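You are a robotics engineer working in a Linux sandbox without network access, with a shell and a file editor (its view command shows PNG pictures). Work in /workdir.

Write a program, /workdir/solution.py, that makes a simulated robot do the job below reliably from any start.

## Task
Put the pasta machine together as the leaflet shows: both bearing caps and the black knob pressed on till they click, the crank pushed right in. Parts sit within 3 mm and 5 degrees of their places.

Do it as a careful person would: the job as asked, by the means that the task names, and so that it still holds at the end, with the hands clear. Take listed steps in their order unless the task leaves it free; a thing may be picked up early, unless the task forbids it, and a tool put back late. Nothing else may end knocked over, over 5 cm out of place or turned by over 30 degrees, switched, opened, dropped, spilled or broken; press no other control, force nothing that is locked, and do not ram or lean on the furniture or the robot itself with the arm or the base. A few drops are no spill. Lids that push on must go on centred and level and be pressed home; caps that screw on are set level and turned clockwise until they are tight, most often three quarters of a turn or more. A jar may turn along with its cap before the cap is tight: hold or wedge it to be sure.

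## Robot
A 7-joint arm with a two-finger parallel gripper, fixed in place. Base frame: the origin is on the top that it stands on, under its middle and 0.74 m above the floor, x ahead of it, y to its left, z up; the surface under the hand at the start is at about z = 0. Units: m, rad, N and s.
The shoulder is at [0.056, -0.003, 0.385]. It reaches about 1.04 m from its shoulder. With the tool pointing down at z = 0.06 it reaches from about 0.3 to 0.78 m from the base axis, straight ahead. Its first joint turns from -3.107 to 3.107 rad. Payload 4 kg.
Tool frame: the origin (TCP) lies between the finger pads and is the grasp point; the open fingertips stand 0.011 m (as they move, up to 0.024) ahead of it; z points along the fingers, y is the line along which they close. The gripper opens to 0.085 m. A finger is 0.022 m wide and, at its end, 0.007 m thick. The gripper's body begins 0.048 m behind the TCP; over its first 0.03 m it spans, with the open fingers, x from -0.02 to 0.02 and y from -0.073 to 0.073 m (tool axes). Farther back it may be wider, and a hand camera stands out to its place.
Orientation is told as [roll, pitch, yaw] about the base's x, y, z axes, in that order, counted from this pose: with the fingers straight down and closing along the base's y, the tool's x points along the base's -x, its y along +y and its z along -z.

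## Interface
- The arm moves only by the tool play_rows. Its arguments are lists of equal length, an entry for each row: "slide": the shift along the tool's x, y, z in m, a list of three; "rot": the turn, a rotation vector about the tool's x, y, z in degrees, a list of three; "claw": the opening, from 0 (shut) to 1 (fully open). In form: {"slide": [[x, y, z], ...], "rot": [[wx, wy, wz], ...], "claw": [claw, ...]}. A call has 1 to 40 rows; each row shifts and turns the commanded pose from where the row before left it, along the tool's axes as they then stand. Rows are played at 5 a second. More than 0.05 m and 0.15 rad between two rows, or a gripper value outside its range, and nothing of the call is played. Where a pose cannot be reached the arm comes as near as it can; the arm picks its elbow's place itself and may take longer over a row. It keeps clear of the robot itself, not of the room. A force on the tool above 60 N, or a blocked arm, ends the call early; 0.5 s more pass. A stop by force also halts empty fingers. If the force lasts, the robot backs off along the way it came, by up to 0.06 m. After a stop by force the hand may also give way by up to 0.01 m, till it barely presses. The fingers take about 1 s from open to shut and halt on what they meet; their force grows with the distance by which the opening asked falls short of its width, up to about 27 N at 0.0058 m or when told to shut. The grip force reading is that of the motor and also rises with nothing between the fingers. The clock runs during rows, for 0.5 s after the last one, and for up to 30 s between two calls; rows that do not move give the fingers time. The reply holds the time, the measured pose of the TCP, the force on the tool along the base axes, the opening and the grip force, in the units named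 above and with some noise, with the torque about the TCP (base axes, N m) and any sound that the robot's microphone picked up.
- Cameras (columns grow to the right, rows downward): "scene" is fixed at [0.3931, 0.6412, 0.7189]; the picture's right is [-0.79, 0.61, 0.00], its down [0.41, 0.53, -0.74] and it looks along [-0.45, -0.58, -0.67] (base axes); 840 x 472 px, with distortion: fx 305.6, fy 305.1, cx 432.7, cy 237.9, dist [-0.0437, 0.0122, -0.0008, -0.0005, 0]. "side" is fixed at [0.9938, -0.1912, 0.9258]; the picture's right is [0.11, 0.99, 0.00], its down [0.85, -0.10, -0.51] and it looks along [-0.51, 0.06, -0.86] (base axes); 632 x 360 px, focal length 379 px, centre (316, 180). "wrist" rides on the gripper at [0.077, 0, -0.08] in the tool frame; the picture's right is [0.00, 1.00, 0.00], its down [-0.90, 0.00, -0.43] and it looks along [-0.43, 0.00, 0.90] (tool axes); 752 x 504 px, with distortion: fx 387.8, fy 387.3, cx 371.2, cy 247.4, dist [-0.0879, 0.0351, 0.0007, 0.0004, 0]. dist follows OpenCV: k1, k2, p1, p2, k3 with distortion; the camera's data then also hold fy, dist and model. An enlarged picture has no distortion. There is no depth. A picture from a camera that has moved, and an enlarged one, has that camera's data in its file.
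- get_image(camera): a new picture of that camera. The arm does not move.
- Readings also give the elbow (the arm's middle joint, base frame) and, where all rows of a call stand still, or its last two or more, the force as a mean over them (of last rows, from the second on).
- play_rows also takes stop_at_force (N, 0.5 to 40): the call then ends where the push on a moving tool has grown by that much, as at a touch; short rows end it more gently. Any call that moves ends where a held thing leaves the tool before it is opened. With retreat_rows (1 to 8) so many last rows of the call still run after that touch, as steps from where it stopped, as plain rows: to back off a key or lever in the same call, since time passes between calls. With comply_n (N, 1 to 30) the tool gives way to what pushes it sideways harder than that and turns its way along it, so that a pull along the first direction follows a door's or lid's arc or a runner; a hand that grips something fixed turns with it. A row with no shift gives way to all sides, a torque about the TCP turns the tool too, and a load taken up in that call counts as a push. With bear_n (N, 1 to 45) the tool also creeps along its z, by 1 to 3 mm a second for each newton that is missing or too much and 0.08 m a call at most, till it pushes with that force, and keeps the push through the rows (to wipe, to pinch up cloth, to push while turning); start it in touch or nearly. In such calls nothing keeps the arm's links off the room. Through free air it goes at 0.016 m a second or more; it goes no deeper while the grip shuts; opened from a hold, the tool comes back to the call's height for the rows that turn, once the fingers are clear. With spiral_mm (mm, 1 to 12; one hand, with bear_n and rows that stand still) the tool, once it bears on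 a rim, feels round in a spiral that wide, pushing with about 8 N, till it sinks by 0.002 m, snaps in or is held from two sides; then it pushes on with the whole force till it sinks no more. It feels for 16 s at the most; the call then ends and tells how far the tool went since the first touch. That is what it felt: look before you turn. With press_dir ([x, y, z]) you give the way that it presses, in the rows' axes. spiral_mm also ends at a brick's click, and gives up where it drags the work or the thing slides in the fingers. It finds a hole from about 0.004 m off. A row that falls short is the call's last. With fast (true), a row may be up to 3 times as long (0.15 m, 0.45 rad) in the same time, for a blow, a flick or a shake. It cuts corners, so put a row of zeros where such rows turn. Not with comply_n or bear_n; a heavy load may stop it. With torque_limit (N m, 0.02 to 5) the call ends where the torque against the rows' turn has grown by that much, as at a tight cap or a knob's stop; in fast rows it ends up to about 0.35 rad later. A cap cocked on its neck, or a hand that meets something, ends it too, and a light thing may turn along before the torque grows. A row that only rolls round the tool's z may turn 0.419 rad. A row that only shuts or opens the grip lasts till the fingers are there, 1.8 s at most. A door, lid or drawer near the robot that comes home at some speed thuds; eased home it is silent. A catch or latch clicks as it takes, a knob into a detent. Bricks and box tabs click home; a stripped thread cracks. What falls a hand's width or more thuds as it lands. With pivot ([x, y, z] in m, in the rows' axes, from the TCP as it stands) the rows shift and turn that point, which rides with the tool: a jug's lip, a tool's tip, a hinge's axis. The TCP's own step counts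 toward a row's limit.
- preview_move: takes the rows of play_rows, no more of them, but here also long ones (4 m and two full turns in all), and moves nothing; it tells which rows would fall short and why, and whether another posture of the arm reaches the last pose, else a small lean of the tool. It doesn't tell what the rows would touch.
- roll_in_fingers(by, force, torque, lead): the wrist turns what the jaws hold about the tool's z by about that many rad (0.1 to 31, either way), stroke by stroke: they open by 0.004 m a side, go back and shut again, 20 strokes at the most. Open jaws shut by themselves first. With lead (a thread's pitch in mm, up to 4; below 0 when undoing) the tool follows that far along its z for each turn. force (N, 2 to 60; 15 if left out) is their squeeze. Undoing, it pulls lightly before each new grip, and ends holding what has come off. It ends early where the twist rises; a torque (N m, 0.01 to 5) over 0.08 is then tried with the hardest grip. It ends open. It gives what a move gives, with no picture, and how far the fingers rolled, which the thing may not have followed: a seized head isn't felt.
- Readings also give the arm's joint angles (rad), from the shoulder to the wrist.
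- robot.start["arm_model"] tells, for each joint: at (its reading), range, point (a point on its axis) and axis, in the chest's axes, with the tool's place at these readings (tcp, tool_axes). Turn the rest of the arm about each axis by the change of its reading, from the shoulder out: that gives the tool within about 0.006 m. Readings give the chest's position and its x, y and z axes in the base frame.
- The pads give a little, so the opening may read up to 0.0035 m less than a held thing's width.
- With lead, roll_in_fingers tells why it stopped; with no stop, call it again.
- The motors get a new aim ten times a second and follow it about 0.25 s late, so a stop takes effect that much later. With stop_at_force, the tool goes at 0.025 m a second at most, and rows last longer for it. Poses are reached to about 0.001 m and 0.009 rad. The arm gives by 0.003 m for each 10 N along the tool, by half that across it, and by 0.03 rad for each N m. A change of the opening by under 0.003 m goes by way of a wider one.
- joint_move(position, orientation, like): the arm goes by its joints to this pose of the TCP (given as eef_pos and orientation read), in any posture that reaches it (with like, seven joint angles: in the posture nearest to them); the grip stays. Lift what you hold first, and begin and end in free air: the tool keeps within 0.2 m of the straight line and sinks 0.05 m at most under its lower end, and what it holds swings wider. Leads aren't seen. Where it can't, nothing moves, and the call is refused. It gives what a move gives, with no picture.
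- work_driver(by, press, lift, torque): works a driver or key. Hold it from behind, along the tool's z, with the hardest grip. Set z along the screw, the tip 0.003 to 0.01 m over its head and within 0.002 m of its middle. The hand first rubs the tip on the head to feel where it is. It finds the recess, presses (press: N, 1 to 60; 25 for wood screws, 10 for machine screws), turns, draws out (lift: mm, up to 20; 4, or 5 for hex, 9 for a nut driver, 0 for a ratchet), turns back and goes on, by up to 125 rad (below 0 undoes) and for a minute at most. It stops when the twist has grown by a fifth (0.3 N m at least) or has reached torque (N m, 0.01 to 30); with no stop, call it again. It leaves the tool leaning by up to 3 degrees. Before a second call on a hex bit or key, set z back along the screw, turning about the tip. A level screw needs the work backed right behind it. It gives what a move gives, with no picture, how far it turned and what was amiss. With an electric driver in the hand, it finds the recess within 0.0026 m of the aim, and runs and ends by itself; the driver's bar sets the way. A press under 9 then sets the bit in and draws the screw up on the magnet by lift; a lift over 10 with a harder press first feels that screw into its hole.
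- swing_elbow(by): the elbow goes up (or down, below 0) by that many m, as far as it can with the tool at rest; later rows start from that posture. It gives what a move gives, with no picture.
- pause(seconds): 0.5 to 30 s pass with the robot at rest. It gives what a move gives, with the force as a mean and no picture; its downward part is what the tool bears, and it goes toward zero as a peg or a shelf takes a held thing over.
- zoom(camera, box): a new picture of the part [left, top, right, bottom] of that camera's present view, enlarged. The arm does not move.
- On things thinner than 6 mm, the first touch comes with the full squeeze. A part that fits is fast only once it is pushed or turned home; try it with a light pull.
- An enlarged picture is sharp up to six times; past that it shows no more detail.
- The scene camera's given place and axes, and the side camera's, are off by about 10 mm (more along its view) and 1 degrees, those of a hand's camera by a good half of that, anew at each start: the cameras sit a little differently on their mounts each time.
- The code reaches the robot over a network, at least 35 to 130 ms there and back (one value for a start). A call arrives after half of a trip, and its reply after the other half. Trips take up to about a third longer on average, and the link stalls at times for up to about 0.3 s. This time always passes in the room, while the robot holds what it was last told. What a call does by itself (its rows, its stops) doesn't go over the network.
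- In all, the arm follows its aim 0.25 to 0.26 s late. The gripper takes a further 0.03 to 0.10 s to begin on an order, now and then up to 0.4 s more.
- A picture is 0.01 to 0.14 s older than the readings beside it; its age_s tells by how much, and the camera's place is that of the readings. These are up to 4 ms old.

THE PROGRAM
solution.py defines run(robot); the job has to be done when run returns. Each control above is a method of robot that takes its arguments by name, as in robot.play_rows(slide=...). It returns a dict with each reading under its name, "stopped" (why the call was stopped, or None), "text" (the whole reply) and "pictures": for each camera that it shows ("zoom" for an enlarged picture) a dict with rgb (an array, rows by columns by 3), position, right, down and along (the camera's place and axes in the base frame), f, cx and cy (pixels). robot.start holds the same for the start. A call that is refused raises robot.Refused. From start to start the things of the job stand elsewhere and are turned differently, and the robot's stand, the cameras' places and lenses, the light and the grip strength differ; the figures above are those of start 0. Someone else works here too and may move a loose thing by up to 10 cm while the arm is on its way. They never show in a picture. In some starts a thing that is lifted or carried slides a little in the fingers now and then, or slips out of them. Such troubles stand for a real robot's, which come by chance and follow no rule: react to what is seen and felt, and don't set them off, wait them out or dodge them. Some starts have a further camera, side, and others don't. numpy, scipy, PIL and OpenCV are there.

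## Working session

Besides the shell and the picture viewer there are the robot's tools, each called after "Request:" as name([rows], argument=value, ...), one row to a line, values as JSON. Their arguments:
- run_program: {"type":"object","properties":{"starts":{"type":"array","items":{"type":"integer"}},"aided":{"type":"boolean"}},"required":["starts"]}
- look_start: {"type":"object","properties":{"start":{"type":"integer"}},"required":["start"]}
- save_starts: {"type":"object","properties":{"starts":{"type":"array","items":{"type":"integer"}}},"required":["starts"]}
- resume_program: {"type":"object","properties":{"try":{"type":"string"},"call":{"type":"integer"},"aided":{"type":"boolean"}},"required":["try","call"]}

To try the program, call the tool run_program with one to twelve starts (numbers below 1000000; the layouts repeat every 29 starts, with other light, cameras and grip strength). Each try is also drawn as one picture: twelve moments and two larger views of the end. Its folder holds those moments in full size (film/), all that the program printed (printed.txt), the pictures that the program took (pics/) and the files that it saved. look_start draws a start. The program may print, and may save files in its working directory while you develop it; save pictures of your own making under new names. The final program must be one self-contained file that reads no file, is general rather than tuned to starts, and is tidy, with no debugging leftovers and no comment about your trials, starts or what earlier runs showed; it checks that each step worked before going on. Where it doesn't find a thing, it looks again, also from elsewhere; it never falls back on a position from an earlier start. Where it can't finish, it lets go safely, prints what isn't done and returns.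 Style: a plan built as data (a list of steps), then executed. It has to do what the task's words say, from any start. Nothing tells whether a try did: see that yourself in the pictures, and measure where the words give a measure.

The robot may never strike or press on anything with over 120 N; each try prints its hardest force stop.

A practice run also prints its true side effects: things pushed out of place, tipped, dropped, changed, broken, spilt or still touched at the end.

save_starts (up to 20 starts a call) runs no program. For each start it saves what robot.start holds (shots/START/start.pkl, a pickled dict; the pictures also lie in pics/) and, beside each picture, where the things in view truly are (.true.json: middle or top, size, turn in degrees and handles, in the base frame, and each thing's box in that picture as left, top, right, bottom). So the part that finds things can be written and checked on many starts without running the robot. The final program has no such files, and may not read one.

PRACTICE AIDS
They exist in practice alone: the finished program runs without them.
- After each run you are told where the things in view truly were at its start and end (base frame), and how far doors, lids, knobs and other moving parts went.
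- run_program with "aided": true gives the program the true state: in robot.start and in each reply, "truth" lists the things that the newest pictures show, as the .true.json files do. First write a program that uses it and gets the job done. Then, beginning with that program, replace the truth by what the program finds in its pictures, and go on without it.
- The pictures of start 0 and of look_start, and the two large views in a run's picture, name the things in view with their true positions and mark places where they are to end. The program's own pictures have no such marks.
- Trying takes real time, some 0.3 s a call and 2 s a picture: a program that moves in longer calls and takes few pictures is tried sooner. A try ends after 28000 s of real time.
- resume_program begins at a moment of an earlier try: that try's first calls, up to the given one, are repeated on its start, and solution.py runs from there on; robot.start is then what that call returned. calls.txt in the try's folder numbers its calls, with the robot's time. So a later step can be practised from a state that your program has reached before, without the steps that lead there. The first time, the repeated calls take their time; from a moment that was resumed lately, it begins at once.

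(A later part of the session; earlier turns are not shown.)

```bash
cd /workdir; cat src/10_head.py src/40_arm.py src/60_plan.py
```

```text
"""Puts the pasta machine together in the order of its leaflet.

Things are found by matching models of their edges to the hand camera's pictures.
Poses are 4 x 4 matrices in metres; the models' dimensions are written in millimetres.
"""
import contextlib
import functools
import itertools
from dataclasses import dataclass, replace

import cv2
import numpy as np
from numpy.linalg import inv, norm
from scipy.ndimage import convolve1d, gaussian_filter
from scipy.spatial import ConvexHull, cKDTree
from scipy.spatial.transform import Rotation

MM = 1e-3
X, Y, Z = 0, 1, 2
UP = np.array([0.0, 0.0, 1.0])


class Trouble(Exception):
    """Something did not go as planned."""


class Slip(Trouble):
    """A held part has left the fingers."""


class NoWay(Trouble):
    """A move cannot be made."""


class Missing(Trouble):
    """A part is nowhere to be seen."""


# ---------------------------------------------------------------- poses

def pose(place=(0, 0, 0), axes=np.eye(3)):
    T = np.eye(4)
    T[:3, :3], T[:3, 3] = axes, place
    return T


def shift(x=0.0, y=0.0, z=0.0):
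    return pose(np.array([x, y, z]) * MM)


def turn(axis, degrees):
    T, a, b = np.eye(4), (axis + 1) % 3, (axis + 2) % 3
    cos, sin = np.cos(np.radians(degrees)), np.sin(np.radians(degrees))
    T[a, a], T[a, b], T[b, a], T[b, b] = cos, -sin, sin, cos
    return T


def from_vector(v):
    """The pose with this shift and rotation vector, or a stack of such poses."""
    T = np.zeros((*v.shape[:-1], 4, 4))
    T[..., :3, :3], T[..., :3, 3], T[..., 3, 3] = Rotation.from_rotvec(v[..., 3:]).as_matrix(), v[..., :3], 1
    return T


def to_vector(T):
    return np.r_[T[:3, 3], Rotation.from_matrix(T[:3, :3]).as_rotvec()]


def carry(T, points):
    return points @ T[:3, :3].T + T[:3, 3]


def apart(A, B):
    """Distance in mm and angle in degrees between two poses."""
    v = to_vector(inv(A) @ B)
    return norm(v[:3]) / MM, np.degrees(norm(v[3:]))


def between(A, B, share):
    v = to_vector(inv(A) @ B)
    return A @ from_vector(v * share)


def bearing(direction):
    return np.degrees(np.arctan2(direction[Y], direction[X]))


def flat(T):
    """The pose on the table that has the same place and heading."""
    return pose(T[:3, 3] * [1, 1, 0]) @ turn(Z, bearing(T[:3, X]))


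def spread(x, y, z, roll, pitch, yaw):
    """Standard deviations of a pose, given in mm and degrees."""
    return np.r_[np.array([x, y, z]) * MM, np.radians([roll, pitch, yaw])]


def directions(count):
    """Unit vectors spread evenly over all directions."""
    z, around = 1 - (2 * np.arange(count) + 1) / count, np.arange(count) * np.pi * (3 - 5 ** 0.5)
    return np.c_[np.sqrt(1 - z * z)[:, None] * np.c_[np.cos(around), np.sin(around)], z]


def wrap(angle):
    return (angle + np.pi) % (2 * np.pi) - np.pi
# ---------------------------------------------------------------- the arm

SHOULDER = np.array([0.06, 0.0, 0.385])
UPPER_ARM, FOREARM, WRIST_TO_TCP = 0.4208, 0.3143, 0.3095
WRIST_RANGE, FOLDED = (0.256, 0.722), 0.2     # from the shoulder, and at least from the first joint's axis
JOINT_RANGE = np.array([[-2.6, 2.6], [-0.25, 2], [-3, 3], [0.1, 2.5], [-2.3, 2.3], [-1.95, 1.95], [-2.92, 2.92]])
STRAIGHT_WRIST = 0.25
TOOL_DOWN = turn(X, 180)


def wrist_of(T):
    return T[:3, 3] - WRIST_TO_TCP * T[:3, 2]


def joints_for(T, near=np.zeros(7)):
    """The joint angles that reach a tool pose with the elbow straight up, and the wrist twisted least from `near`."""
    x, y, z = wrist_of(T) - SHOULDER
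    span = np.clip(norm([x, y, z]), 0.2, UPPER_ARM + FOREARM - 1e-4)
    elbow = np.arccos((span ** 2 - UPPER_ARM ** 2 - FOREARM ** 2) / (2 * UPPER_ARM * FOREARM))
    lean = np.arctan2(np.hypot(x, y), z) - np.arctan2(FOREARM * np.sin(elbow), UPPER_ARM + FOREARM * np.cos(elbow))
    heading = np.arctan2(y, x)
    W = (turn(Z, np.degrees(heading)) @ turn(Y, np.degrees(lean + elbow)))[:3, :3].T @ T[:3, :3]
    twist, bend, roll = np.arctan2(-W[1, 2], W[0, 2]), np.arccos(np.clip(W[2, 2], -1, 1)), np.arctan2(W[2, 1], W[2, 0])
    if abs(wrap(twist - near[4])) > np.pi / 2:
        twist, bend, roll = twist + np.pi, -bend, roll + np.pi
    return np.array([heading, lean, 0, elbow, near[4] + wrap(twist - near[4]), bend, near[6] + wrap(roll - near[6])])


def tool_at(joints):
    heading, lean, swivel, elbow, twist, bend, roll = np.degrees(joints)
    return (pose(SHOULDER) @ turn(Z, heading) @ turn(Y, lean) @ turn(Z, -swivel) @ pose(UP * UPPER_ARM) @ turn(Y, elbow)
            @ pose(UP * FOREARM) @ turn(Z, -twist) @ turn(Y, bend) @ turn(Z, 180 - roll) @ pose(UP * WRIST_TO_TCP))


def forearm(T):
    """Points on the forearm as the arm reaches this tool pose."""
    heading, lean = joints_for(T)[:2]
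    elbow = SHOULDER + carry(turn(Z, np.degrees(heading)) @ turn(Y, np.degrees(lean)), UP * UPPER_ARM)
    return (np.linspace(wrist_of(T), elbow, 12)[:, None] + 0.055 * directions(24)).reshape(-1, 3)


def postures(path, near=np.zeros(7)):
    """The joint angles at each pose of a path that the arm follows without a break."""
    found = []
    for T in path:
        joints = joints_for(T, near)
        if abs(joints[5]) < 0.1:
            joints[4], joints[6] = near[4], near[6] + wrap(joints[4] + joints[6] - near[4] - near[6])
        near = joints
        found.append(joints)
    return np.array(found)


def reachable(*path, leeway=0.0):
    """Whether the arm can take the first of these poses and go on through the others."""
    wrists = np.array([wrist_of(T) for T in path]) - SHOULDER
    spans, slack = norm(wrists, axis=1), leeway / 10
    if (spans.min() < WRIST_RANGE[0] - slack or spans.max() > WRIST_RANGE[1] + slack
            or norm(wrists[:, :2], axis=1).min() < FOLDED - slack):
        return False
    joints = postures(path)
    twist, bend, roll = joints[:, 4:].T
    return (np.all((JOINT_RANGE[:, 0] - leeway <= joints) & (joints <= JOINT_RANGE[:, 1] + leeway))
            and np.all((np.abs(bend) > STRAIGHT_WRIST) | (np.abs(twist + roll) < JOINT_RANGE[6, 1] + leeway)))


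def within_reach(T):
    """Whether the arm can come down to this pose from above."""
    return reachable(*(raised(T, T[Z, 3] + above) for above in (0.2, 0.15, 0.1, 0.06, 0.03)), T)


def strain(T):
    """How awkward the wrist's posture is."""
    twist, bend, roll = joints_for(T)[4:]
    return abs(roll) / 3 + max(0, abs(twist) - 1) + 0.8 * np.clip((STRAIGHT_WRIST + 0.1 - bend) / 0.2, 0, 1)


def raised(T, height):
    """The pose lifted to at least this height, and drawn in or pushed out to stay within reach."""
    T = pose(UP * max(0.0, height - T[2, 3])) @ T
    x, y, z = wrist_of(T) - SHOULDER
    near, far = np.sqrt(np.maximum(np.square(WRIST_RANGE) - z * z, FOLDED ** 2))
    return pose(np.array([x, y, 0]) * (np.clip(np.hypot(x, y), near + 1e-4, far - 1e-4) / np.hypot(x, y) - 1)) @ T


def straight(A, B, step=20.0, angle=6.0):
    """Poses from A to B along a line, at most `step` mm and `angle` degrees apart."""
    distance, turned = apart(A, B)
    count = int(np.ceil(max(distance / step, turned / angle, 1e-6)))
    return [between(A, B, (i + 1) / count) for i in range(count)]


def swung(start, end):
    """The tool's poses as the joints turn evenly from one posture to another."""
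    count = int(np.abs(end - start) @ [25, 25, 10, 20, 12, 12, 8]) + 2
    return [tool_at(joints) for joints in np.linspace(start, end, count)]


class Arm:
    """Moves the tool and keeps track of the pose that was last commanded."""

    def __init__(self, robot):
        self.robot, self.clicked = robot, False
        self.read(robot.start)
        self.aim = self.tool
        self.claw = 1.0

    def read(self, reply):
        self.reply = reply
        self.tool = pose(reply['eef_pos'], Rotation.from_euler('xyz', reply['orientation']).as_matrix()) @ turn(Y, 180)
        self.joints, self.gap = np.array(reply['joint angles']), reply['finger_gap'] / MM
        self.listen(reply)

    def listen(self, reply):
        self.clicked |= any('heard' in line and 'snap' in line for line in reply['text'].splitlines())

    def call(self, control, goal, **arguments):
        """Tells whether the arm was stopped on its way to the goal."""
        try:
            self.read(getattr(self.robot, control)(**arguments))
        except self.robot.Refused as refusal:
            raise NoWay(f'the robot refused: {refusal}') from None
        stopped = self.reply['stopped']
        self.aim = self.tool if stopped else goal
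        if stopped and 'left the tool' in stopped:
            raise Slip('it slipped out of the fingers')
        return bool(stopped)

    def play(self, path, **options):
        """Follows the poses. Tells whether the arm was stopped on the way."""
        poses = []
        for T in path:
            poses += straight(poses[-1] if poses else self.aim, T, 45, 8)
        for first in range(0, len(poses), 40):
            part = poses[first:first + 40]
            steps = np.array([to_vector(inv(a) @ b) for a, b in zip([self.aim, *part], part)])
            if self.call('play_rows', part[-1], slide=steps[:, :3].tolist(), rot=np.degrees(steps[:, 3:]).tolist(),
                         claw=[self.claw] * len(part), **options):
                return True
        return False

    def check_arrival(self):
        if self.reply['stopped']:
            raise Trouble('the arm was ' + self.reply['stopped'].split(';')[0])
        if apart(self.tool, self.aim)[0] > 12:
            self.aim = self.tool
            raise Trouble('the arm fell short')

    def go(self, path):
        if path:
            self.play(path)
            self.check_arrival()

    def feel(self, goal, pace, force):
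        """Goes straight to the goal, `pace` mm a row. Tells whether a touch stopped it."""
        return self.play(straight(self.aim, goal, pace, 1), stop_at_force=force)

    def settle(self, T, tolerance=0.5, tries=4):
        """Goes to a pose close by and nudges the tool till it is there."""
        self.go(straight(self.aim, T, 8, 3))
        for _ in range(tries):
            distance, angle = apart(self.tool, T)
            if distance < tolerance and angle < 0.6 * tolerance:
                break
            self.aim = between(self.aim, self.tool, 0.7)
            self.go([T])

    def swing(self, posture, halvings=2):
        """Turns the joints evenly to a posture, in stages that each bend away little from a straight line."""
        stages = int(np.abs(posture - self.joints) @ [0.7, 0.5, 0.5, 0.5, 0.8, 0.8, 0]) + 1
        for joints in np.linspace(self.joints, posture, stages + 1)[1:]:
            T = tool_at(joints)
            angles = Rotation.from_matrix((T @ turn(Y, 180))[:3, :3]).as_euler('xyz').tolist()
            try:
                self.call('joint_move', T, position=T[:3, 3].tolist(), orientation=angles, like=joints.tolist())
            except NoWay:
                if not halvings:
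                    raise
                self.swing((self.joints + joints) / 2, halvings - 1)
                self.swing(joints, halvings - 1)
            self.check_arrival()

    def fingers(self, gap):
        """Opens or shuts the fingers to this gap, in mm."""
        claw = float(np.clip(gap / 85, 0, 1))
        if claw != self.claw:
            self.claw = claw
            self.play([self.aim])
# ---------------------------------------------------------------- the plan

EITHER_END = turn(Z, 0), turn(Z, 180)


def across(axis, width, *points):
    """Holds whose pads close along this axis on these points: each as axes whose y is that line, and the width."""
    line = turn(Z, 90), np.eye(4), turn(X, 90)
    return [(shift(*point) @ line[axis], width) for point in points]


def slantwise(angle, width, *points):
    """Holds whose closing line is turned by this angle from y toward z."""
    return [(shift(*point) @ turn(X, angle), width) for point in points]


def all_round(width, *points):
    """Holds on a rod that lies along x."""
    return [hold for angle in range(0, 180, 15) for hold in slantwise(angle, width, *points)]


@dataclass(frozen=True, eq=False)
class Kind:
    """A sort of part: how it looks, how it may lie, and how the fingers hold it."""
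    name: str
    shape: Shape
    width: float                   # between the pads, mm
    hold: tuple                    # middle of the patch that the pads press on, mm
    depth: float                   # how far below that the fingertips may go, mm
    tilt: float = 15               # the tilt of the hand that shows the held part best, degrees
    sides: tuple = EITHER_END      # the sides from which the hand may take it
    offsets: tuple = (0,)          # other holds along the part, mm
    lift: float = 10               # how far it is lifted straight off the table, mm
    rests: tuple = (np.eye(4),)    # how it lies ready on the table, then how else it may lie there
    twins: tuple = (0, 180)        # turns about its z that leave it looking the same, degrees
    weight: float = 0.4            # N
    spin: int = None               # the axis about which its turn does not matter
    holds: list = ()               # the holds by which it is taken up when it has fallen
    halfway: tuple = ()            # how it may lie between upside down and upright


@dataclass(frozen=True, eq=False)
class Step:
    title: str
    kind: Kind
    seat: np.ndarray               # the part's place in the frame's axes
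    gates: tuple                   # how far from there it enters narrow places, mm
    slack: float = 8               # how far the fingers open there, mm
    leans: tuple = (np.eye(4),)    # how it may be held against that place when the fingers let go
    way: tuple = (0, 0, 1)         # the side that it comes from
    press: tuple = None            # finger gap and height for pressing on it, mm
    clicks: bool = False


ON_ITS_SIDE = (turn(X, 90),)
ALL_ROUND = tuple(range(0, 360, 30))
CRANK_LYING = shift(z=5.1) @ turn(Y, -4.8) @ turn(X, -2.4)
CRANK_OVERTURNED = shift(z=5.1) @ turn(Y, -4.8) @ turn(X, 182.4)
TRAY = Kind('crumb tray', tray_shape(), 56, (0, 0, 15), 7, offsets=(0, 6, 12), halfway=ON_ITS_SIDE,
            holds=[*across(Y, 56, (0, 0, 10), (25, 0, 10), (50, 0, 10)), *across(Z, 19.7, (0, 22, 10), (40, 22, 10))])
SCRAPER = Kind('scraper', scraper_shape(), 16, (0, 0, 6), 4.5, tilt=5, offsets=(5,), halfway=ON_ITS_SIDE,
               holds=[*across(Y, 16, (0, 0, 5), (28, 0, 5), (55, 0, 5)),
                      *across(Z, 16.4, (0, 0, 8.2), (28, 0, 8.2), (55, 0, 8.2)),
                      *across(X, 14.2, (83.7, 0, 23), (83.7, 0, 29)), *across(Y, 9.6, (83.7, 0, 14))])
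ROLLER = Kind('steel roller', roller_shape(), 25, (0, 0, 0), 7, tilt=10, lift=20, rests=(shift(z=20.2), shift(z=12.5)),
              weight=2.8, spin=X, holds=all_round(25, (0, 0, 0), (20, 0, 0), (45, 0, 0)))
CAP = Kind('bearing cap', cap_shape(), 54, (0, 0, 23), 6.5, tilt=0, halfway=(turn(Y, 90),),
           holds=[*across(Y, 54, (0, 0, 22)), *across(X, 15.2, (0, 0, 22), (0, 16, 20)), *across(Z, 30, (0, 15, 15))])
HOPPER = Kind('hopper', hopper_shape(), 54, (0, 0, 45), 18, halfway=(turn(X, 79),),
              holds=[*across(Y, 54, (0, 0, 42), (40, 0, 42)), *across(Y, 47, (0, 0, 18), (50, 0, 18)),
                     *across(X, 2.8, (70.5, 0, 36), (70.5, 8, 41), (70.5, -8, 41), (70.5, 0, 9)),
                     *across(Z, 46, (0, 19, 23))])
LID = Kind('hopper lid', lid_shape(), 21.8, (0, 0, 25), 12, tilt=10,
           holds=[*across(Y, 21.8, (0, 0, 25)), *across(X, 21.8, (0, 0, 25)),
                  *across(Y, 55.4, (0, 0, 9), (25, 0, 9), (50, 0, 9)), *across(Z, 10.4, (28, 17, 5.2), (62, 0, 5.2))])
NOODLE = Kind('noodle attachment', noodle_shape(), 48, (0, 0, 37), 8, weight=5.4, halfway=ON_ITS_SIDE,
              holds=[*across(Y, 48, (0, 0, 34), (20, 0, 34), (0, 0, 14), (20, 0, 14)),
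                     *across(Z, 44.5, (0, 18, 22.2), (20, 18, 22.2)), *slantwise(43, 65, (0, 0, 22.2), (20, 0, 22.2))])
CRANK = Kind('crank', crank_shape(), 10, (35, 0, 0), 6, tilt=0, sides=(*EITHER_END, turn(X, 180), turn(Y, 180)),
             rests=(CRANK_LYING, CRANK_OVERTURNED), twins=(0,), weight=1,
             holds=[*all_round(10, (35, 0, 0)), *all_round(21, (98, 67.9, 0)),
                    *across(X, 10, (55.8, 34, 0)), *across(Z, 10, (55.8, 34, 0))])
KNOB = Kind('gap knob', knob_shape(), 32, (0, 0, 12), 7, tilt=0, sides=tuple(turn(Z, yaw) for yaw in ALL_ROUND),
            twins=ALL_ROUND, spin=Z, halfway=ON_ITS_SIDE,
            holds=[*across(Y, 32, (0, 0, 10)), *across(Z, 19.6, (0, 4, 9.8))])
PLAINEST_FIRST = TRAY, LID, NOODLE, HOPPER, ROLLER, SCRAPER, KNOB, CAP, CRANK

ON_PIN_TIPS = shift(z=27 + 12) @ turn(X, 19) @ shift(z=-27)
ARM_RAISED = tuple(shift(x=6) @ turn(X, side * angle) for angle in (90, 75, 60, 45) for side in (1, -1))
PLAN = [
    Step('crumb tray between the rails', TRAY, shift(0, 0, 10.1), (105, 3)),
    Step('rear scraper into its slots', SCRAPER, shift(0, 13.5, 65.9), (49,), slack=6, press=(0, 16.4)),
    Step('front scraper into its slots', SCRAPER, shift(0, -13.5, 65.9), (49,), slack=4, press=(0, 16.4)),
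    Step('rear roller into its slots', ROLLER, shift(0, 13.5, 95), (32,), slack=6, press=(0, 12.5)),
    Step('front roller into its slots', ROLLER, shift(0, -13.5, 95), (32,), slack=5, press=(0, 12.5),
         leans=(turn(X, 48), turn(X, 55))),
    Step('left bearing cap on till it clicks', CAP, shift(-84.1, 0, 100.9), (13.5,), press=(30, 30), clicks=True),
    Step('right bearing cap on till it clicks', CAP, shift(84.1, 0, 100.9), (13.5,), press=(30, 30), clicks=True),
    Step('hopper onto the pins of the caps', HOPPER, shift(0, 0, 113), (12,)),
    Step('lid onto the hopper', LID, shift(0, 0, 152.2), (7,), press=(0, 32)),
    Step('noodle attachment onto the front pins', NOODLE, shift(0, -72, 40), (6,), slack=6, leans=(ON_PIN_TIPS,)),
    Step('crank right into its socket', CRANK, shift(101, -13.5, 95) @ turn(X, -90), (18,), way=(1, 0, 0),
         leans=ARM_RAISED),
    Step('knob on till it clicks', KNOB, shift(-125, 0, 94.6), (12,), press=(0, 19.6), clicks=True),
]
# These parts lie open and unfastened while the work goes on, so their steps are checked again at the end.
SECOND_CHECKS = [step for step in PLAN if step.kind in (LID, NOODLE, CRANK)]
```

```bash
cd /workdir; cat src/65_hand.py
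```

```text
# ---------------------------------------------------------------- moving among the things

FRAME, LEAFLET, ROLLER_REST, STAND = frame_shape(), leaflet_shape(), roller_rest_shape(), stand_shape()
TABLE = 'table'
ROOM_BEHIND = 0.27                 # how far past the shoulder, toward the machine's back, the hand may go
EMPTY = 0.5                        # the gap of fingers that have shut on nothing, mm
HEIGHTS = np.array([0.07, 0.09, 0.12, 0.15, 0.18, 0.21, 0.24, 0.28, 0.33, 0.40])
SIDESTEPS = [np.eye(4)] + [turn(Z, way) @ shift(x=far) @ turn(Z, -way)
                           for far in (10, 20, 35, 50, 70) for way in range(0, 360, 45)]


@dataclass(eq=False)
class Part:
    kind: Kind
    pose: np.ndarray

    @property
    def middle(self):
        return carry(self.pose, self.kind.shape.middle)

    @property
    def skin(self):
        return carry(self.pose, self.kind.shape.skin)

    def sits(self, seat, leeway=1):
        """Whether it has this pose, to within so many times the tolerance."""
        offsets = np.array([to_vector(inv(self.pose @ turn(Z, twin)) @ seat) for twin in self.kind.twins]) / leeway
        if self.kind.spin is not None:
            offsets[:, 3 + self.kind.spin] = 0
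        return np.any((norm(offsets[:, :3], axis=1) < 2.5 * MM) & (np.degrees(norm(offsets[:, 3:], axis=1)) < 4.2))

    def coincides(self, other, tolerance):
        """Whether the two are alike and fill the same space, to within so many mm."""
        return self.kind is other.kind and cKDTree(self.skin).query(other.skin)[0].max() < tolerance * MM


@dataclass(eq=False)
class Grip:
    cost: float
    pose: np.ndarray               # the tool's, in the part's axes
    width: float                   # between the pads, mm
    opening: float                 # between the pads as they come, mm

    def clears(self, shape):
        """Whether the open hand can come to this grip without touching the shape."""
        points = hand_skin(round(self.opening))
        return all(shape.distance(carry(self.pose @ shift(z=-back), points), 3 * MM) > 2 * MM for back in (0, 12, 24))


def levelled(kind, T):
    """The pose of a round part, spun so that its y is level and its z is as upright as can be."""
    if kind.spin is None:
        return T
    return max((T @ turn(kind.spin, angle) for angle in range(360)), key=lambda U: U[Z, Z] + U[Z, X] - abs(U[Z, Y]))


def grounded(kind, T):
    """The pose, turned like this one, in which a part lies on the table with its middle over the origin."""
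    return pose(-np.r_[carry(T, kind.shape.middle)[:2], carry(T, kind.shape.hull)[:, Z].min()]) @ T


class Bench:
    """What is known to be where: the frame, the leaflet, the loose parts, and the steps whose parts are fitted."""

    def __init__(self):
        self.frame = self.leaflet = self.roller_rest = self.table = None
        self.loose, self.fitted = [], []
        self.astray = []               # parts that fell, or were otherwise not where they should be, as last known

    def things(self, *without):
        placed = [(shape, shape, T) for shape, T in ((FRAME, self.frame), (LEAFLET, self.leaflet),
                                                     (ROLLER_REST, self.roller_rest), (STAND, np.eye(4)))]
        placed += [(part, part.kind.shape, part.pose) for part in self.loose]
        placed += [(step, step.kind.shape, self.frame @ step.seat) for step in self.fitted]
        return [(shape, T) for thing, shape, T in placed if T is not None and thing not in without]

    def clearance(self, points, *without):
        """How far the points stay from the table, the wall behind it and the things on it, in mm up to 30."""
        lowest = points[:, Z].min()
        least = 30 * MM if TABLE in without else min(lowest + 5 * MM * (lowest > 0), 30 * MM)
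        if self.frame is not None:
            least = min(least, ROOM_BEHIND - ((points - SHOULDER) @ self.frame[:3, Y]).max())
        for shape, T in self.things(*without):
            margin = 8 * MM if shape is LEAFLET else 0
            least = shape.distance(carry(inv(T), points), least + margin) - margin
        return least / MM

    def hand_room(self, tool, gap, *without):
        points = carry(tool, hand_skin(round(gap)))
        return self.clearance(np.vstack([points, forearm(tool)]) if wrist_of(tool)[Z] < 0.34 else points, *without)

    def free_spots(self, part):
        """Places for a part within the stretch of table where things lay at first; near and roomy ones come first."""
        (axes, low, high), spots = self.table, []
        footprint = carry(grounded(part.kind, part.kind.rests[0]), part.kind.shape.skin)[::3] * [1, 1, 0]
        for x, y, yaw in itertools.product(*np.linspace(low, high, 19).T, range(0, 360, 30)):
            spot = pose((x, y, 0)) @ turn(Z, yaw)
            points = carry(spot, footprint)
            inside = min((points[:, :2] - low).min(), (high - points[:, :2]).min()) / MM
            if inside > 0:
                spot, points = axes @ spot, carry(axes, points)
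                above = np.vstack([points + 0.005 * UP, points + 0.055 * UP])
                room = min(self.clearance(above, part, TABLE), inside + 15)
                if room > 14:
                    way, stretch = norm((spot[:3, 3] - part.middle)[:2]), abs(norm(spot[:3, 3]) - 0.5)
                    spots.append((way + 2 * stretch - room / 70, spot))
        return [spot for _, spot in sorted(spots, key=lambda option: option[0])]

    def open_seats(self, kind):
        return [self.frame @ step.seat for step in PLAN if step.kind is kind and step not in self.fitted]

    def could_be(self, part):
        """Whether a part could lie like this: on the table and clear of the other things, or about where it belongs."""
        return (self.clearance(part.skin, ROLLER_REST) > -5 and self.beyond(part.skin).min() == 0
                or any(part.sits(seat, 6) for seat in self.open_seats(part.kind)))

    def beyond(self, places):
        """How far these places lie out of the arm's reach, or in front of where things lay at first."""
        far = np.maximum(norm(places[:, :2], axis=1) - 0.95, 0)
        if self.table is None:
            return far
        axes, low, _ = self.table
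        return np.maximum(low[Y] - 0.05 - carry(inv(axes), places)[:, Y], far)

    def wanted(self, kind):
        return sum(step.kind is kind and step not in self.fitted for step in PLAN)

    def lose(self, part):
        self.loose = [other for other in self.loose if other is not part]
        self.astray.append(part)

    @contextlib.contextmanager
    def instead(self, part, stand_in):
        """For a while, reckons with another part in place of this one."""
        loose, self.loose = self.loose, [*(other for other in self.loose if other is not part), stand_in]
        try:
            yield stand_in
        finally:
            self.loose = loose

    def update(self, seen):
        """Takes in the parts that a survey has seen. One that may be a fallen part only gives a lead."""
        for kind in PLAINEST_FIRST:
            known, alike = ([part for part in parts if part.kind is kind] for parts in (self.loose, seen))
            new = [part for part in alike if not any(part.coincides(other, 10) for other in known)]
            gone = [part for part in known if not any(part.coincides(other, 10) for other in alike)]
            if any(part.kind is kind for part in self.astray):
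                self.astray += new
            else:
                self.loose = [part for part in self.loose if part not in gone[:len(new)]] + new
        if self.table is None and seen:
            extent = carry(inv(self.frame), np.vstack([carry(self.frame, FRAME.hull), *(part.skin for part in seen)]))
            self.table = self.frame, extent[:, :2].min(0), extent[:, :2].max(0) + [0, 0.1]
        rollers = [part.pose for part in seen if part.kind is ROLLER]
        if len(rollers) == 2 and abs(apart(*rollers)[0] - 60) < 5:
            self.roller_rest = flat(pose(np.mean(rollers, 0)[:3, 3], rollers[0][:3, :3]))


@functools.cache
def hand_skin(gap):
    return skin(hand_solids(gap))


@functools.cache
def hand_corners(gap):
    return np.vstack(hand_solids(gap)) * MM


def view_of(target, heading, tilt, distance):
    """The tool pose whose camera looks at the target, standing on its `heading` side."""
    return (pose(target) @ turn(Z, heading) @ TOOL_DOWN @ turn(Y, tilt - CAMERA_TILT) @ shift(z=-distance)
            @ turn(Y, CAMERA_TILT) @ pose(-CAMERA_AT))


class Hand(Arm):
    """The arm with its camera and the part that it holds, keeping clear of what is on the bench."""

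    def __init__(self, robot, bench):
        super().__init__(robot)
        self.bench, self.mount = bench, np.eye(4)
        self.held = self.in_hand = self.width = None

    @property
    def load(self):
        """The held part, where it now is."""
        return Part(self.held.kind, self.tool @ self.in_hand)

    def call(self, control, goal, **arguments):
        stopped = super().call(control, goal, **arguments)
        if self.held and self.gap < EMPTY:
            raise Slip('it is no longer in the fingers')
        return stopped

    def photo(self):
        reply = self.robot.get_image(camera='wrist')
        self.listen(reply)
        return Picture(reply['pictures']['wrist'], self.tool, self.gap, self.mount)

    def room(self, tool):
        room = self.bench.hand_room(tool, self.gap)
        if self.held:
            room = min(room, self.bench.clearance(carry(tool @ self.in_hand, self.held.kind.shape.skin)))
        return room

    def keeps(self, room, path):
        return all(self.room(T) >= room for T in path)

    def way_out(self, start):
        """The nearest pose beside this one from which the hand can rise, and the room that it has on the way."""
        here = self.room(start)
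        for room in (8, min(here, 8) - 2, min(here, 8) - 4):
            for aside in SIDESTEPS:
                beside = aside @ start
                if (self.keeps(room, straight(beside, raised(beside, 0.28), 10))
                        and self.keeps(min(room, here - 1), straight(start, beside, 5))
                        and reachable(beside) >= reachable(start)):
                    return beside, room
        return start, -np.inf

    def travel(self, goal):
        """Goes up, across and down to the goal, by the shortest such way that is clear of everything."""
        if self.room(goal) < -3:
            raise NoWay('there is no room for the hand')
        for lowest, room in ((0, 15), (0.2, 15), (0.27, 6)):
            with contextlib.suppress(NoWay):
                for up, down in self.ways(goal, lowest, room):
                    note('travel', up[-1][Z,3], down[-1][Z,3], self.joints, joints_for(down[-1]))
                    self.go([T for T in up[1:] if T[Z, 3] > self.aim[Z, 3] - MM])
                    if self.can_swing(self.joints, down[-1], room / 3):
                        self.swing(joints_for(down[-1]))
                        return self.go(down[-2::-1])
        raise NoWay('there is no clear way')

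    def ways(self, goal, lowest, room):
        """Paths up from here and up from the goal, between whose tops the arm can swing; the lowest come first."""
        ups, downs = ([path for path in self.ways_up(start) if path[-1][Z, 3] > lowest] for start in (self.aim, goal))
        downs = [down for down in downs if reachable(*down[::-1], leeway=0.08)]
        for up, down in sorted(itertools.product(ups, downs), key=lambda way: sum(path[-1][Z, 3] ** 2 for path in way)):
            if up[-1][Z, 3] > self.aim[Z, 3] - MM and self.can_swing(postures(up, self.joints)[-1], down[-1], room):
                yield up, down

    def ways_up(self, start):
        """The clear paths from a pose, by way of one beside it, up to each of the heights."""
        beside, room = self.way_out(start)
        paths = [[start] + straight(start, beside, 8) * (not np.allclose(start, beside))]
        for height in HEIGHTS[HEIGHTS > start[Z, 3] + 0.01]:
            rise = straight(paths[-1][-1], raised(beside, height))
            if self.keeps(room, rise):
                paths.append(paths[-1] + rise)
        return paths

    def can_swing(self, joints, goal, room):
        path = swung(joints, joints_for(goal))
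        low = min(T[Z, 3] for T in path) < 0.06 and apart(path[0], goal)[0] > 30
        return not low and self.keeps(room, path)

    def rise(self):
        beside = self.way_out(self.aim)[0]
        self.play(straight(self.aim, beside, 8) + straight(beside, raised(beside, 0.3)))
        self.aim = self.tool

    def shift_by(self, offset, pace=8):
        self.go(straight(self.aim, pose(offset * MM) @ self.aim, pace))

    def look_from(self, views):
        """A picture from the first of these tool poses that the open hand can take."""
        for T in views:
            if reachable(T) and self.bench.hand_room(T, 85) > 16:
                self.travel(T)
                self.fingers(85)
                return self.photo()
        raise NoWay('there is no place to look from')

    def look_at_held(self):
        """Takes a picture and brings the pose of the part in the fingers up to date, if enough of it shows."""
        picture, kind, before = self.photo(), self.held.kind, self.tool @ self.in_hand
        axes = self.tool @ shift(z=finger_reach(self.width) - 7)
        with contextlib.suppress(Trouble):
            found, support = confirm([picture], kind.shape, before, self.bench.things(), axes,
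                                     HELD_STILL, ROLLING if kind is CRANK else SLIDING)
            note('held', Part(kind, found), picture, support, to_vector(inv(axes) @ found @ inv(before) @ axes), self.gap, self.reply['contact_force'])
            if support > 0.35:
                self.in_hand = inv(self.tool) @ found
        return picture

    def draw_out(self, distance):
        """Draws the held part out of where it lies: upward if that way is clear, else along the roomiest line."""
        def crowding(way):
            rooms = np.array([self.room(pose(way * far * MM) @ start) for far in steps])
            tight, touching = np.maximum(np.minimum(steps / 3, 4) - rooms, 0), np.maximum(-rooms, 0)
            return np.sum(tight + 3 * touching) + 2 * (1 - way[Z])
        start, steps = self.aim, distance * np.array([0.15, 0.3, 0.5, 0.75, 1])
        ways = [UP] if crowding(UP) < 3 else sorted([UP, *directions(120)[:56]], key=crowding)
        for way in ways[:4]:
            note('draw out', way, distance)
            if not self.feel(pose(way * distance * MM) @ start, 5, 16):
                return
            self.play(straight(self.aim, start, 4))
        self.put_down()
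        raise Trouble('it is stuck')

    def put_down(self):
        """Lowers the held part onto whatever is under it and lets go."""
        height = self.load.skin[:, Z].min()
        self.feel(pose(-UP * (height + 3 * MM)) @ self.aim, 4, 6)
        self.bench.lose(self.load)
        self.let_go(12, 40)

    def let_go(self, slack, distance=20):
        """Opens the fingers a little and draws them off."""
        self.fingers(self.width + slack)
        note('open', self.gap, self.reply['contact_force'], self.reply['text'])
        self.held = None
        self.shift_by(-distance * self.aim[:3, Z], 7)
```

```bash
cd /workdir; sed -n 1,310p src/70_job.py
```

```text
# ---------------------------------------------------------------- taking stock

# Each view is a target in the frame's axes, a heading away from the robot, a tilt and a distance.
OVERVIEWS = [((-200, 0, 0), 0, 25, 560), ((180, 0, 0), 0, 10, 560)]
FAR_VIEWS = [((0, -15, 60), 35, 15, 420), ((0, -15, 60), -20, 0, 290), ((0, -15, 60), -75, 10, 330)]
NEAR_VIEWS = [((0, -40, 50), -70, -20, 170), ((-90, 0, 100), -120, 0, 150), ((90, -10, 100), -120, 0, 150),
              ((90, -10, 100), 70, 10, 140), ((-90, 0, 100), 70, 10, 140), ((0, -40, 50), 120, -20, 180)]
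REGIONS = [(0, -120, 0), (-250, -110, 0), (230, -110, 0), (230, 100, 0), (0, 120, 0), (-250, 100, 0)]
SEARCH_VIEWS = [(region, 0, 20, 380) for region in REGIONS]
FROM_ALL_SIDES = (-135, -10), (-65, -15), (0, 25), (0, -10), (65, -15), (135, -10)


class Stocktaker:
    """Looks over the table and tells the bench what is where."""

    def __init__(self, hand):
        self.hand, self.bench = hand, hand.bench
        self.tint, self.measured = None, False

    def views(self, views):
        """Pictures from these views, or from poses like them; views that cannot be had are left out."""
        pictures = []
        for target, heading, tilt, distance in views:
            target = carry(self.bench.frame, np.array(target) * MM)
            poses = [view_of(target, bearing(target - SHOULDER) + heading, tilt + lean, distance + more)
                     for lean in (0, -15, 15, -25, 30) for more in (0, 25, 50, 100, -50)]
            with contextlib.suppress(NoWay):
                pictures.append(self.hand.look_from(poses))
        return pictures

    def find_frame(self):
        """Makes sure from high above that the frame is where it was, or else finds it."""
        bench, pictures = self.bench, []
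        for heading in (0, -25, 25):
            pictures.append(self.hand.look_from([view_of(ahead(heading, 0.38), heading, 25, 680)]))
            if self.tint is None:
                self.tint = table_tint(pictures[0])
            if bench.frame is not None:
                found, support = refine(pictures, FRAME, bench.frame, bench.things(FRAME), bench.frame, ON_TABLE)
                note('frame check', support, apart(found, bench.frame))
                if support > 0.6:
                    if apart(found, bench.frame)[0] > 2.5 or apart(found, bench.frame)[1] > 1:
                        bench.frame, self.measured = found, False
                    return pictures
            found = Survey(pictures, self.tint, [(STAND, np.eye(4))], bench.beyond).find(FRAME)
            if found is not None:
                bench.frame, self.measured = found, False
                return pictures
        raise Trouble('the frame was not found')

    def measure_frame(self, pictures, earlier=()):
        """Sets the frame's pose and the camera's mount from these pictures, and corrects earlier ones by it."""
        bench, hand = self.bench, self.hand
        frame, mount, support = calibrate(pictures, FRAME, bench.frame, bench.things(FRAME), hand.mount)
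        note('frame', len(pictures), frame, to_vector(mount), support)
        if support < 0.45:
            raise Trouble('the views of the frame do not agree')
        bench.frame, hand.mount = frame, mount
        for picture in earlier:
            picture.pose = picture.stated @ mount

    def survey(self, pictures):
        """The parts that lie ready on the table."""
        bench = self.bench
        survey = Survey(pictures, self.tint, bench.things(LEAFLET, *bench.loose), bench.beyond)
        leaflet = survey.find(LEAFLET)
        bench.leaflet = bench.leaflet if leaflet is None else leaflet
        found = [(kind, survey.find(kind.shape, kind.rests, 180 if 180 in kind.twins else 360))
                 for kind in PLAINEST_FIRST for _ in range(bench.wanted(kind))]
        return [Part(kind, T) for kind, T in found if T is not None]

    def take_stock(self):
        """Measures the frame, and lists the loose parts."""
        bench = self.bench
        pictures, far = [*self.find_frame(), *self.views(OVERVIEWS)], []
        if not self.measured:
            far = self.views(FAR_VIEWS)
            self.measure_frame(far, pictures)
        seen = self.survey(pictures + far)
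        if not bench.loose and (bench.leaflet is None or len(seen) + len(bench.astray) < len(PLAN) - len(bench.fitted)):
            seen = self.survey(pictures + far + self.views(SEARCH_VIEWS))
        bench.update(seen)
        note('stock', *bench.loose, 'astray', *bench.astray)
        if not self.measured:
            self.measure_frame(far + self.views(NEAR_VIEWS))
            self.measured = True

    def look_round(self, kind, place, distance, hints=()):
        """The likeliest poses of a part near this place, as seen from all sides."""
        bench = self.bench
        target = carry(inv(bench.frame), place) / MM
        with bench.instead(None, Part(kind, hints[0])) if hints else contextlib.nullcontext():
            pictures = self.views([(target, heading, tilt, distance) for heading, tilt in FROM_ALL_SIDES])
        if not pictures:
            return []
        hints = [*hints, *(seat for seat in bench.open_seats(kind) if norm((seat[:3, 3] - place)[:2]) < 0.15)]
        found = sightings(Survey(pictures, self.tint, bench.things(), bench.beyond), kind.shape, place, hints)
        note('sightings', kind, found[:4], pictures)
        return [sighting for sighting in found if sighting.evidence > 15 and bench.could_be(Part(kind, sighting.pose))]

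    def hunt(self, kind):
        """Finds a part that may lie anyhow: first where it was last known to be, then all over the table."""
        bench, searched = self.bench, []
        leads = [(part.middle, [part.pose]) for part in reversed(bench.astray) if part.kind is kind]
        for place, hints in leads + [(carry(bench.frame, np.array(region) * MM), []) for region in REGIONS]:
            if all(norm((place - other)[:2]) > 0.09 for other in searched):
                searched.append(place)
                found = self.look_round(kind, place * [1, 1, 0] + 0.03 * UP, 320, hints)
                hints = [sighting.pose for sighting in found if sighting.share > 0.2][:3]
                closer = self.look_round(kind, Part(kind, hints[0]).middle, 200, hints) if hints else []
                if closer and closer[0].share > 0.3:
                    bench.astray = [part for part in bench.astray if part.kind is not kind]
                    bench.loose.append(Part(kind, levelled(kind, closer[0].pose)))
                    return bench.loose[-1]
        raise Missing(f'the {kind.name} was not found')


# ---------------------------------------------------------------- carrying out the plan

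ATTEMPTS, SEARCHES, PUSHES = 14, 3, 2
LIGHTLY, FIRMLY = 8, 40            # N
APPROACH = 28                      # how far from a grip the fingers stop for a last look, mm
HANGING_LOOSE, SOCKET_MOUTH = shift(x=8) @ turn(Z, 4), shift(x=24)
NUDGES = [(0, 0, 0), (0, 0, 0), (0, 0.8, 0), (0, -0.8, 0), (0.8, 0, 0.8), (-0.8, 0, -0.8)]


def usual_grips(part):
    """The grips by which a part is put in."""
    kind = part.kind
    for side, tilt, offset in itertools.product(kind.sides, range(-60, 65, 5), kind.offsets):
        T = shift(*kind.hold) @ side @ shift(x=offset) @ TOOL_DOWN @ turn(Y, tilt)
        slants = np.array([np.radians(tilt), np.arccos(np.clip(-(part.pose @ T)[Z, Z], -1, 1))])
        if np.abs(slants).max() < 1.1:
            past = np.min((kind.depth - 11 * np.abs(np.sin(slants))) / np.cos(slants))
            T = T @ shift(z=past - finger_reach(kind.width))
            cost = abs(tilt - kind.tilt) / 10 + abs(offset) / 10 + strain(part.pose @ T)
            yield Grip(cost, T, kind.width, kind.width + 14)


def any_grips(part):
    """The grips by which a part may be taken up, however it lies, with the hand clear of the table."""
    kind = part.kind
    for (line, width), twin, angle, side in itertools.product(kind.holds, kind.twins, range(0, 360, 10), EITHER_END):
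        axes = turn(Z, twin) @ line @ turn(Y, angle) @ side
        slant = np.degrees(np.arccos(np.clip(-(part.pose @ axes)[Z, Z], -1, 1)))
        for past in (12, 8, 4, 1, -2) if slant < 78 else ():
            T = axes @ shift(z=past - finger_reach(width))
            if min(carry(part.pose @ T, hand_corners(gap))[:, Z].min() for gap in (width, width + 12)) > 1.2 * MM:
                lever = norm(np.cross(line[:3, 3] - kind.shape.middle, line[:3, Y])) / MM
                cost = (12 - past) ** 2 / 50 + lever * (1 + kind.weight) / 40 + (slant / 40) ** 2
                yield Grip(cost, T, width, width + 10)


def release(kind, rest, grip):
    """The cost of setting a part down so that it comes to this rest, and the pose in which to let go of it.

    Where the hand would meet the table, the part is tilted on an edge, but less than would topple it.
    """
    body, hand = carry(rest, kind.shape.hull), carry(rest @ grip.pose, hand_corners(grip.opening))
    back, tilts = -(rest @ grip.pose)[:3, Z], np.radians(np.arange(0, 91, 3))
    heading = turn(Z, bearing(back))[:3, :3]
    ups = np.outer(np.cos(tilts), UP) + np.outer(np.sin(tilts), heading[:, X])
    lowest, slants = (body @ ups.T).min(0), np.degrees(np.arccos(np.clip(ups @ back, -1, 1)))
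    heights, middles = np.maximum(lowest - (hand @ ups.T).min(0) + MM, 0), ups @ carry(rest, kind.shape.middle) - lowest
    toppling = tilts[1 + np.argmax(np.diff(middles[1:], append=0) < 0)]
    falls = heights + middles - middles[0]
    costs = (4 * (tilts > 0) + 9 * (tilts / toppling) ** 2 + heights / (2 * MM) + falls / MM * (2 + kind.weight) / 40
             + (slants / 50) ** 2 + 99 * ((slants > 78) | (tilts > toppling)))
    i = costs.argmin()
    edge = body[(body @ ups[i]).argmin()]
    tipped = from_vector(np.r_[edge * [1, 1, 0] + heights[i] * UP, -tilts[i] * heading[:, Y]]) @ pose(-edge)
    return costs[i], tipped @ rest


@dataclass(eq=False)
class Landing:
    """A way for a part to lie on the table after it has been set down."""
    rest: np.ndarray
    cost: float = 0                # of what is then left to do till it lies ready
    onward: list = ()              # the grips that do it, in the axes of the spot where it lies


def landings(part):
    """The ways in which a part may be set down: ready, or else so that one more move makes it ready."""
    kind = part.kind
    found = [Landing(grounded(kind, rest)) for rest in kind.rests]
    ready = [landing.rest for landing in found]
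    for rest, twins in ((part.pose, (0,)), *((side, kind.twins) for side in kind.halfway)):
        rest = grounded(kind, rest)
        options = sorted(((grip.cost + min(release(kind, goal, grip)[0] for goal in ready), grip)
                          for grip in any_grips(Part(kind, rest))), key=lambda option: option[0])
        options = list(itertools.islice((option for option in options if option[1].clears(kind.shape)), 12))
        if options:
            least = min(options[0][0], 60)
            onward = [replace(grip, pose=rest @ grip.pose) for cost, grip in options if cost < options[0][0] + 2]
            found += [Landing(rest @ turn(Z, twin), 3 + least, onward) for twin in twins]
    return found


class Job:
    def __init__(self, robot):
        self.bench = Bench()
        self.hand = Hand(robot, self.bench)
        self.stocktaker = Stocktaker(self.hand)
        self.tried = []

    # -------- picking up and setting down

    def misgiving(self, part, grip):
        """A cost for each grip like this one that has been tried in vain, so that others get their turn."""
        likes = [turn(Z, twin) @ grip.pose @ side for twin in part.kind.twins for side in EITHER_END]
        unlike = [min(norm((T - tried)[:3] / [1.4, 1.4, 1.4, 0.025]) for T in likes) for tried in self.tried]
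        return 5 * np.exp(-np.square(unlike)).sum()

    def room_for(self, part, grip):
        """How far the open hand stays from the things round the part as it comes to grip it, in mm."""
        tool = part.pose @ grip.pose
        return min(self.bench.hand_room(tool @ shift(z=-back), grip.opening - 2, part) for back in (0, 14, APPROACH))

    def fitting_grip(self, step, part):
        """The grip that suits both taking the part and putting it in, and the pose in which it goes in; or None."""
        bench, least, best = self.bench, np.inf, None
        back = pose(bench.frame[:3, :3] @ step.way * 30 * MM)
        seats = [(rank, step.seat @ lean @ turn(Z, twin))
                 for rank, lean in enumerate(step.leans) for twin in step.kind.twins]
        options = [(grip.cost + rank + strain(bench.frame @ seat @ grip.pose) + self.misgiving(part, grip), grip, seat)
                   for grip in usual_grips(part) if reachable(part.pose @ grip.pose) for rank, seat in seats]
        for cost, grip, seat in sorted(options, key=lambda option: option[0]):
            tool = bench.frame @ seat @ grip.pose
            if cost < least and reachable(back @ tool) and within_reach(tool) and within_reach(part.pose @ grip.pose):
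                here, there = self.room_for(part, grip), bench.hand_room(tool, grip.width + step.slack, part)
                cost += max(0, 6 - here) + max(0, 7 - there) / 2
                if here > 0 and there > -3 and cost < least:
                    least, best = cost, (grip, seat)
        note('grip', least, best and self.room_for(part, best[0]), best and best[0].pose, best and joints_for(part.pose @ best[0].pose), best and joints_for(bench.frame @ best[1] @ best[0].pose))
        return best

    def can_take(self, part, grip):
        return within_reach(part.pose @ grip.pose) and self.room_for(part, grip) > 4

    def places(self, step, part, grip, landing, spots):
        """Where to let go of a part held this way so that the work can go on, and how it should then lie."""
        bench, tipped = self.bench, release(part.kind, landing.rest, grip)[1]
        onward = [replace(other, pose=inv(landing.rest) @ other.pose) for other in landing.onward]

        def roomy(spot):
            tool = spot @ tipped @ grip.pose
            lying = (carry(spot @ T, part.kind.shape.skin) for T in (tipped, landing.rest))
            leaving = (pose(UP * 4 * MM) @ tool @ shift(z=-back) for back in (0, 40))
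            return (reachable(tool) and strain(tool) < 1.7 and within_reach(tool)
                    and all(bench.clearance(points, part, TABLE) > 8 for points in lying)
                    and all(bench.hand_room(T, grip.opening, part) > 8 for T in leaving))

        for spot in itertools.islice(filter(roomy, spots), 40 if onward else 20):
            with bench.instead(part, Part(part.kind, spot @ landing.rest)) as stand_in:
                if onward:
                    suits = any(self.can_take(stand_in, other) for other in onward)
                else:
                    suits = self.fitting_grip(step, stand_in)
            if suits:
                yield spot @ tipped, spot @ landing.rest

    def righting_grip(self, step, part):
        """The grip that brings a part nearest to lying ready."""
        spots, goals, options, clear = self.bench.free_spots(part), landings(part), [], []
        for grip in any_grips(part):
            if reachable(tool := part.pose @ grip.pose):
                cost = grip.cost + strain(tool) + self.misgiving(part, grip)
                options += [(cost + goal.cost + release(part.kind, goal.rest, grip)[0], grip, goal) for goal in goals]
        for cost, grip, goal in sorted(options, key=lambda option: option[0]):
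            if cost > 99 or sum(option[0] < cost for option in clear) >= 30:
                break
            if sum(option[2] is goal for option in clear if option[0] < cost) < 10 and grip.clears(part.kind.shape):
                if within_reach(part.pose @ grip.pose) and (room := self.room_for(part, grip)) > 0:
                    clear.append((cost + max(0, 4 - room) ** 2 / 2, grip, goal))
        for cost, grip, goal in sorted(clear, key=lambda option: option[0]):
            if any(self.places(step, part, grip, goal, spots)):
                note('righting', part, len(options), cost, grip.cost, grip.pose, grip.width, self.room_for(part, grip), goal.rest, goal.cost, release(part.kind, goal.rest, grip)[1])
                return grip
        self.bench.lose(part)
        raise Trouble('there is no way to hold it')

    def look_at(self, part, picture):
        """Brings the pose of a loose part up to date, unless other things hide it."""
        shape, others, middle = part.kind.shape, self.bench.things(part), pose(part.middle)
        if not in_view(picture, shape, part.pose, others):
            return
        found = refine([picture], shape, part.pose, others, middle, ON_TABLE)[0]
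        backing = Match(picture, shape, found, others, 4).backing(flat(found))
        note('look', Part(part.kind, found), picture, backing, to_vector(inv(middle) @ found @ inv(part.pose) @ middle))
        if backing < 0.42 or norm(carry(found, shape.middle) - part.middle) > 8 * MM:
            raise Trouble('it is not where it was')
        part.pose = found

    def reach_for(self, part, grip):
        """Closes the fingers on a loose part."""
        hand = self.hand

        def tool(back=0):
            return part.pose @ grip.pose @ shift(z=-back)

        self.look_at(part, hand.look_from(aside @ raised(pose(UP * up * MM) @ tool(100 - up), 0)
                                          for aside in SIDESTEPS for up in (40, 70, 100)))
        hand.fingers(grip.opening)
        hand.travel(tool(APPROACH))
        hand.settle(tool(APPROACH), 1.0)
        self.look_at(part, hand.photo())
        self.tried.append(grip.pose)
        if not hand.feel(tool(), 4, 6):
            hand.settle(tool(), 0.8, 2)
```

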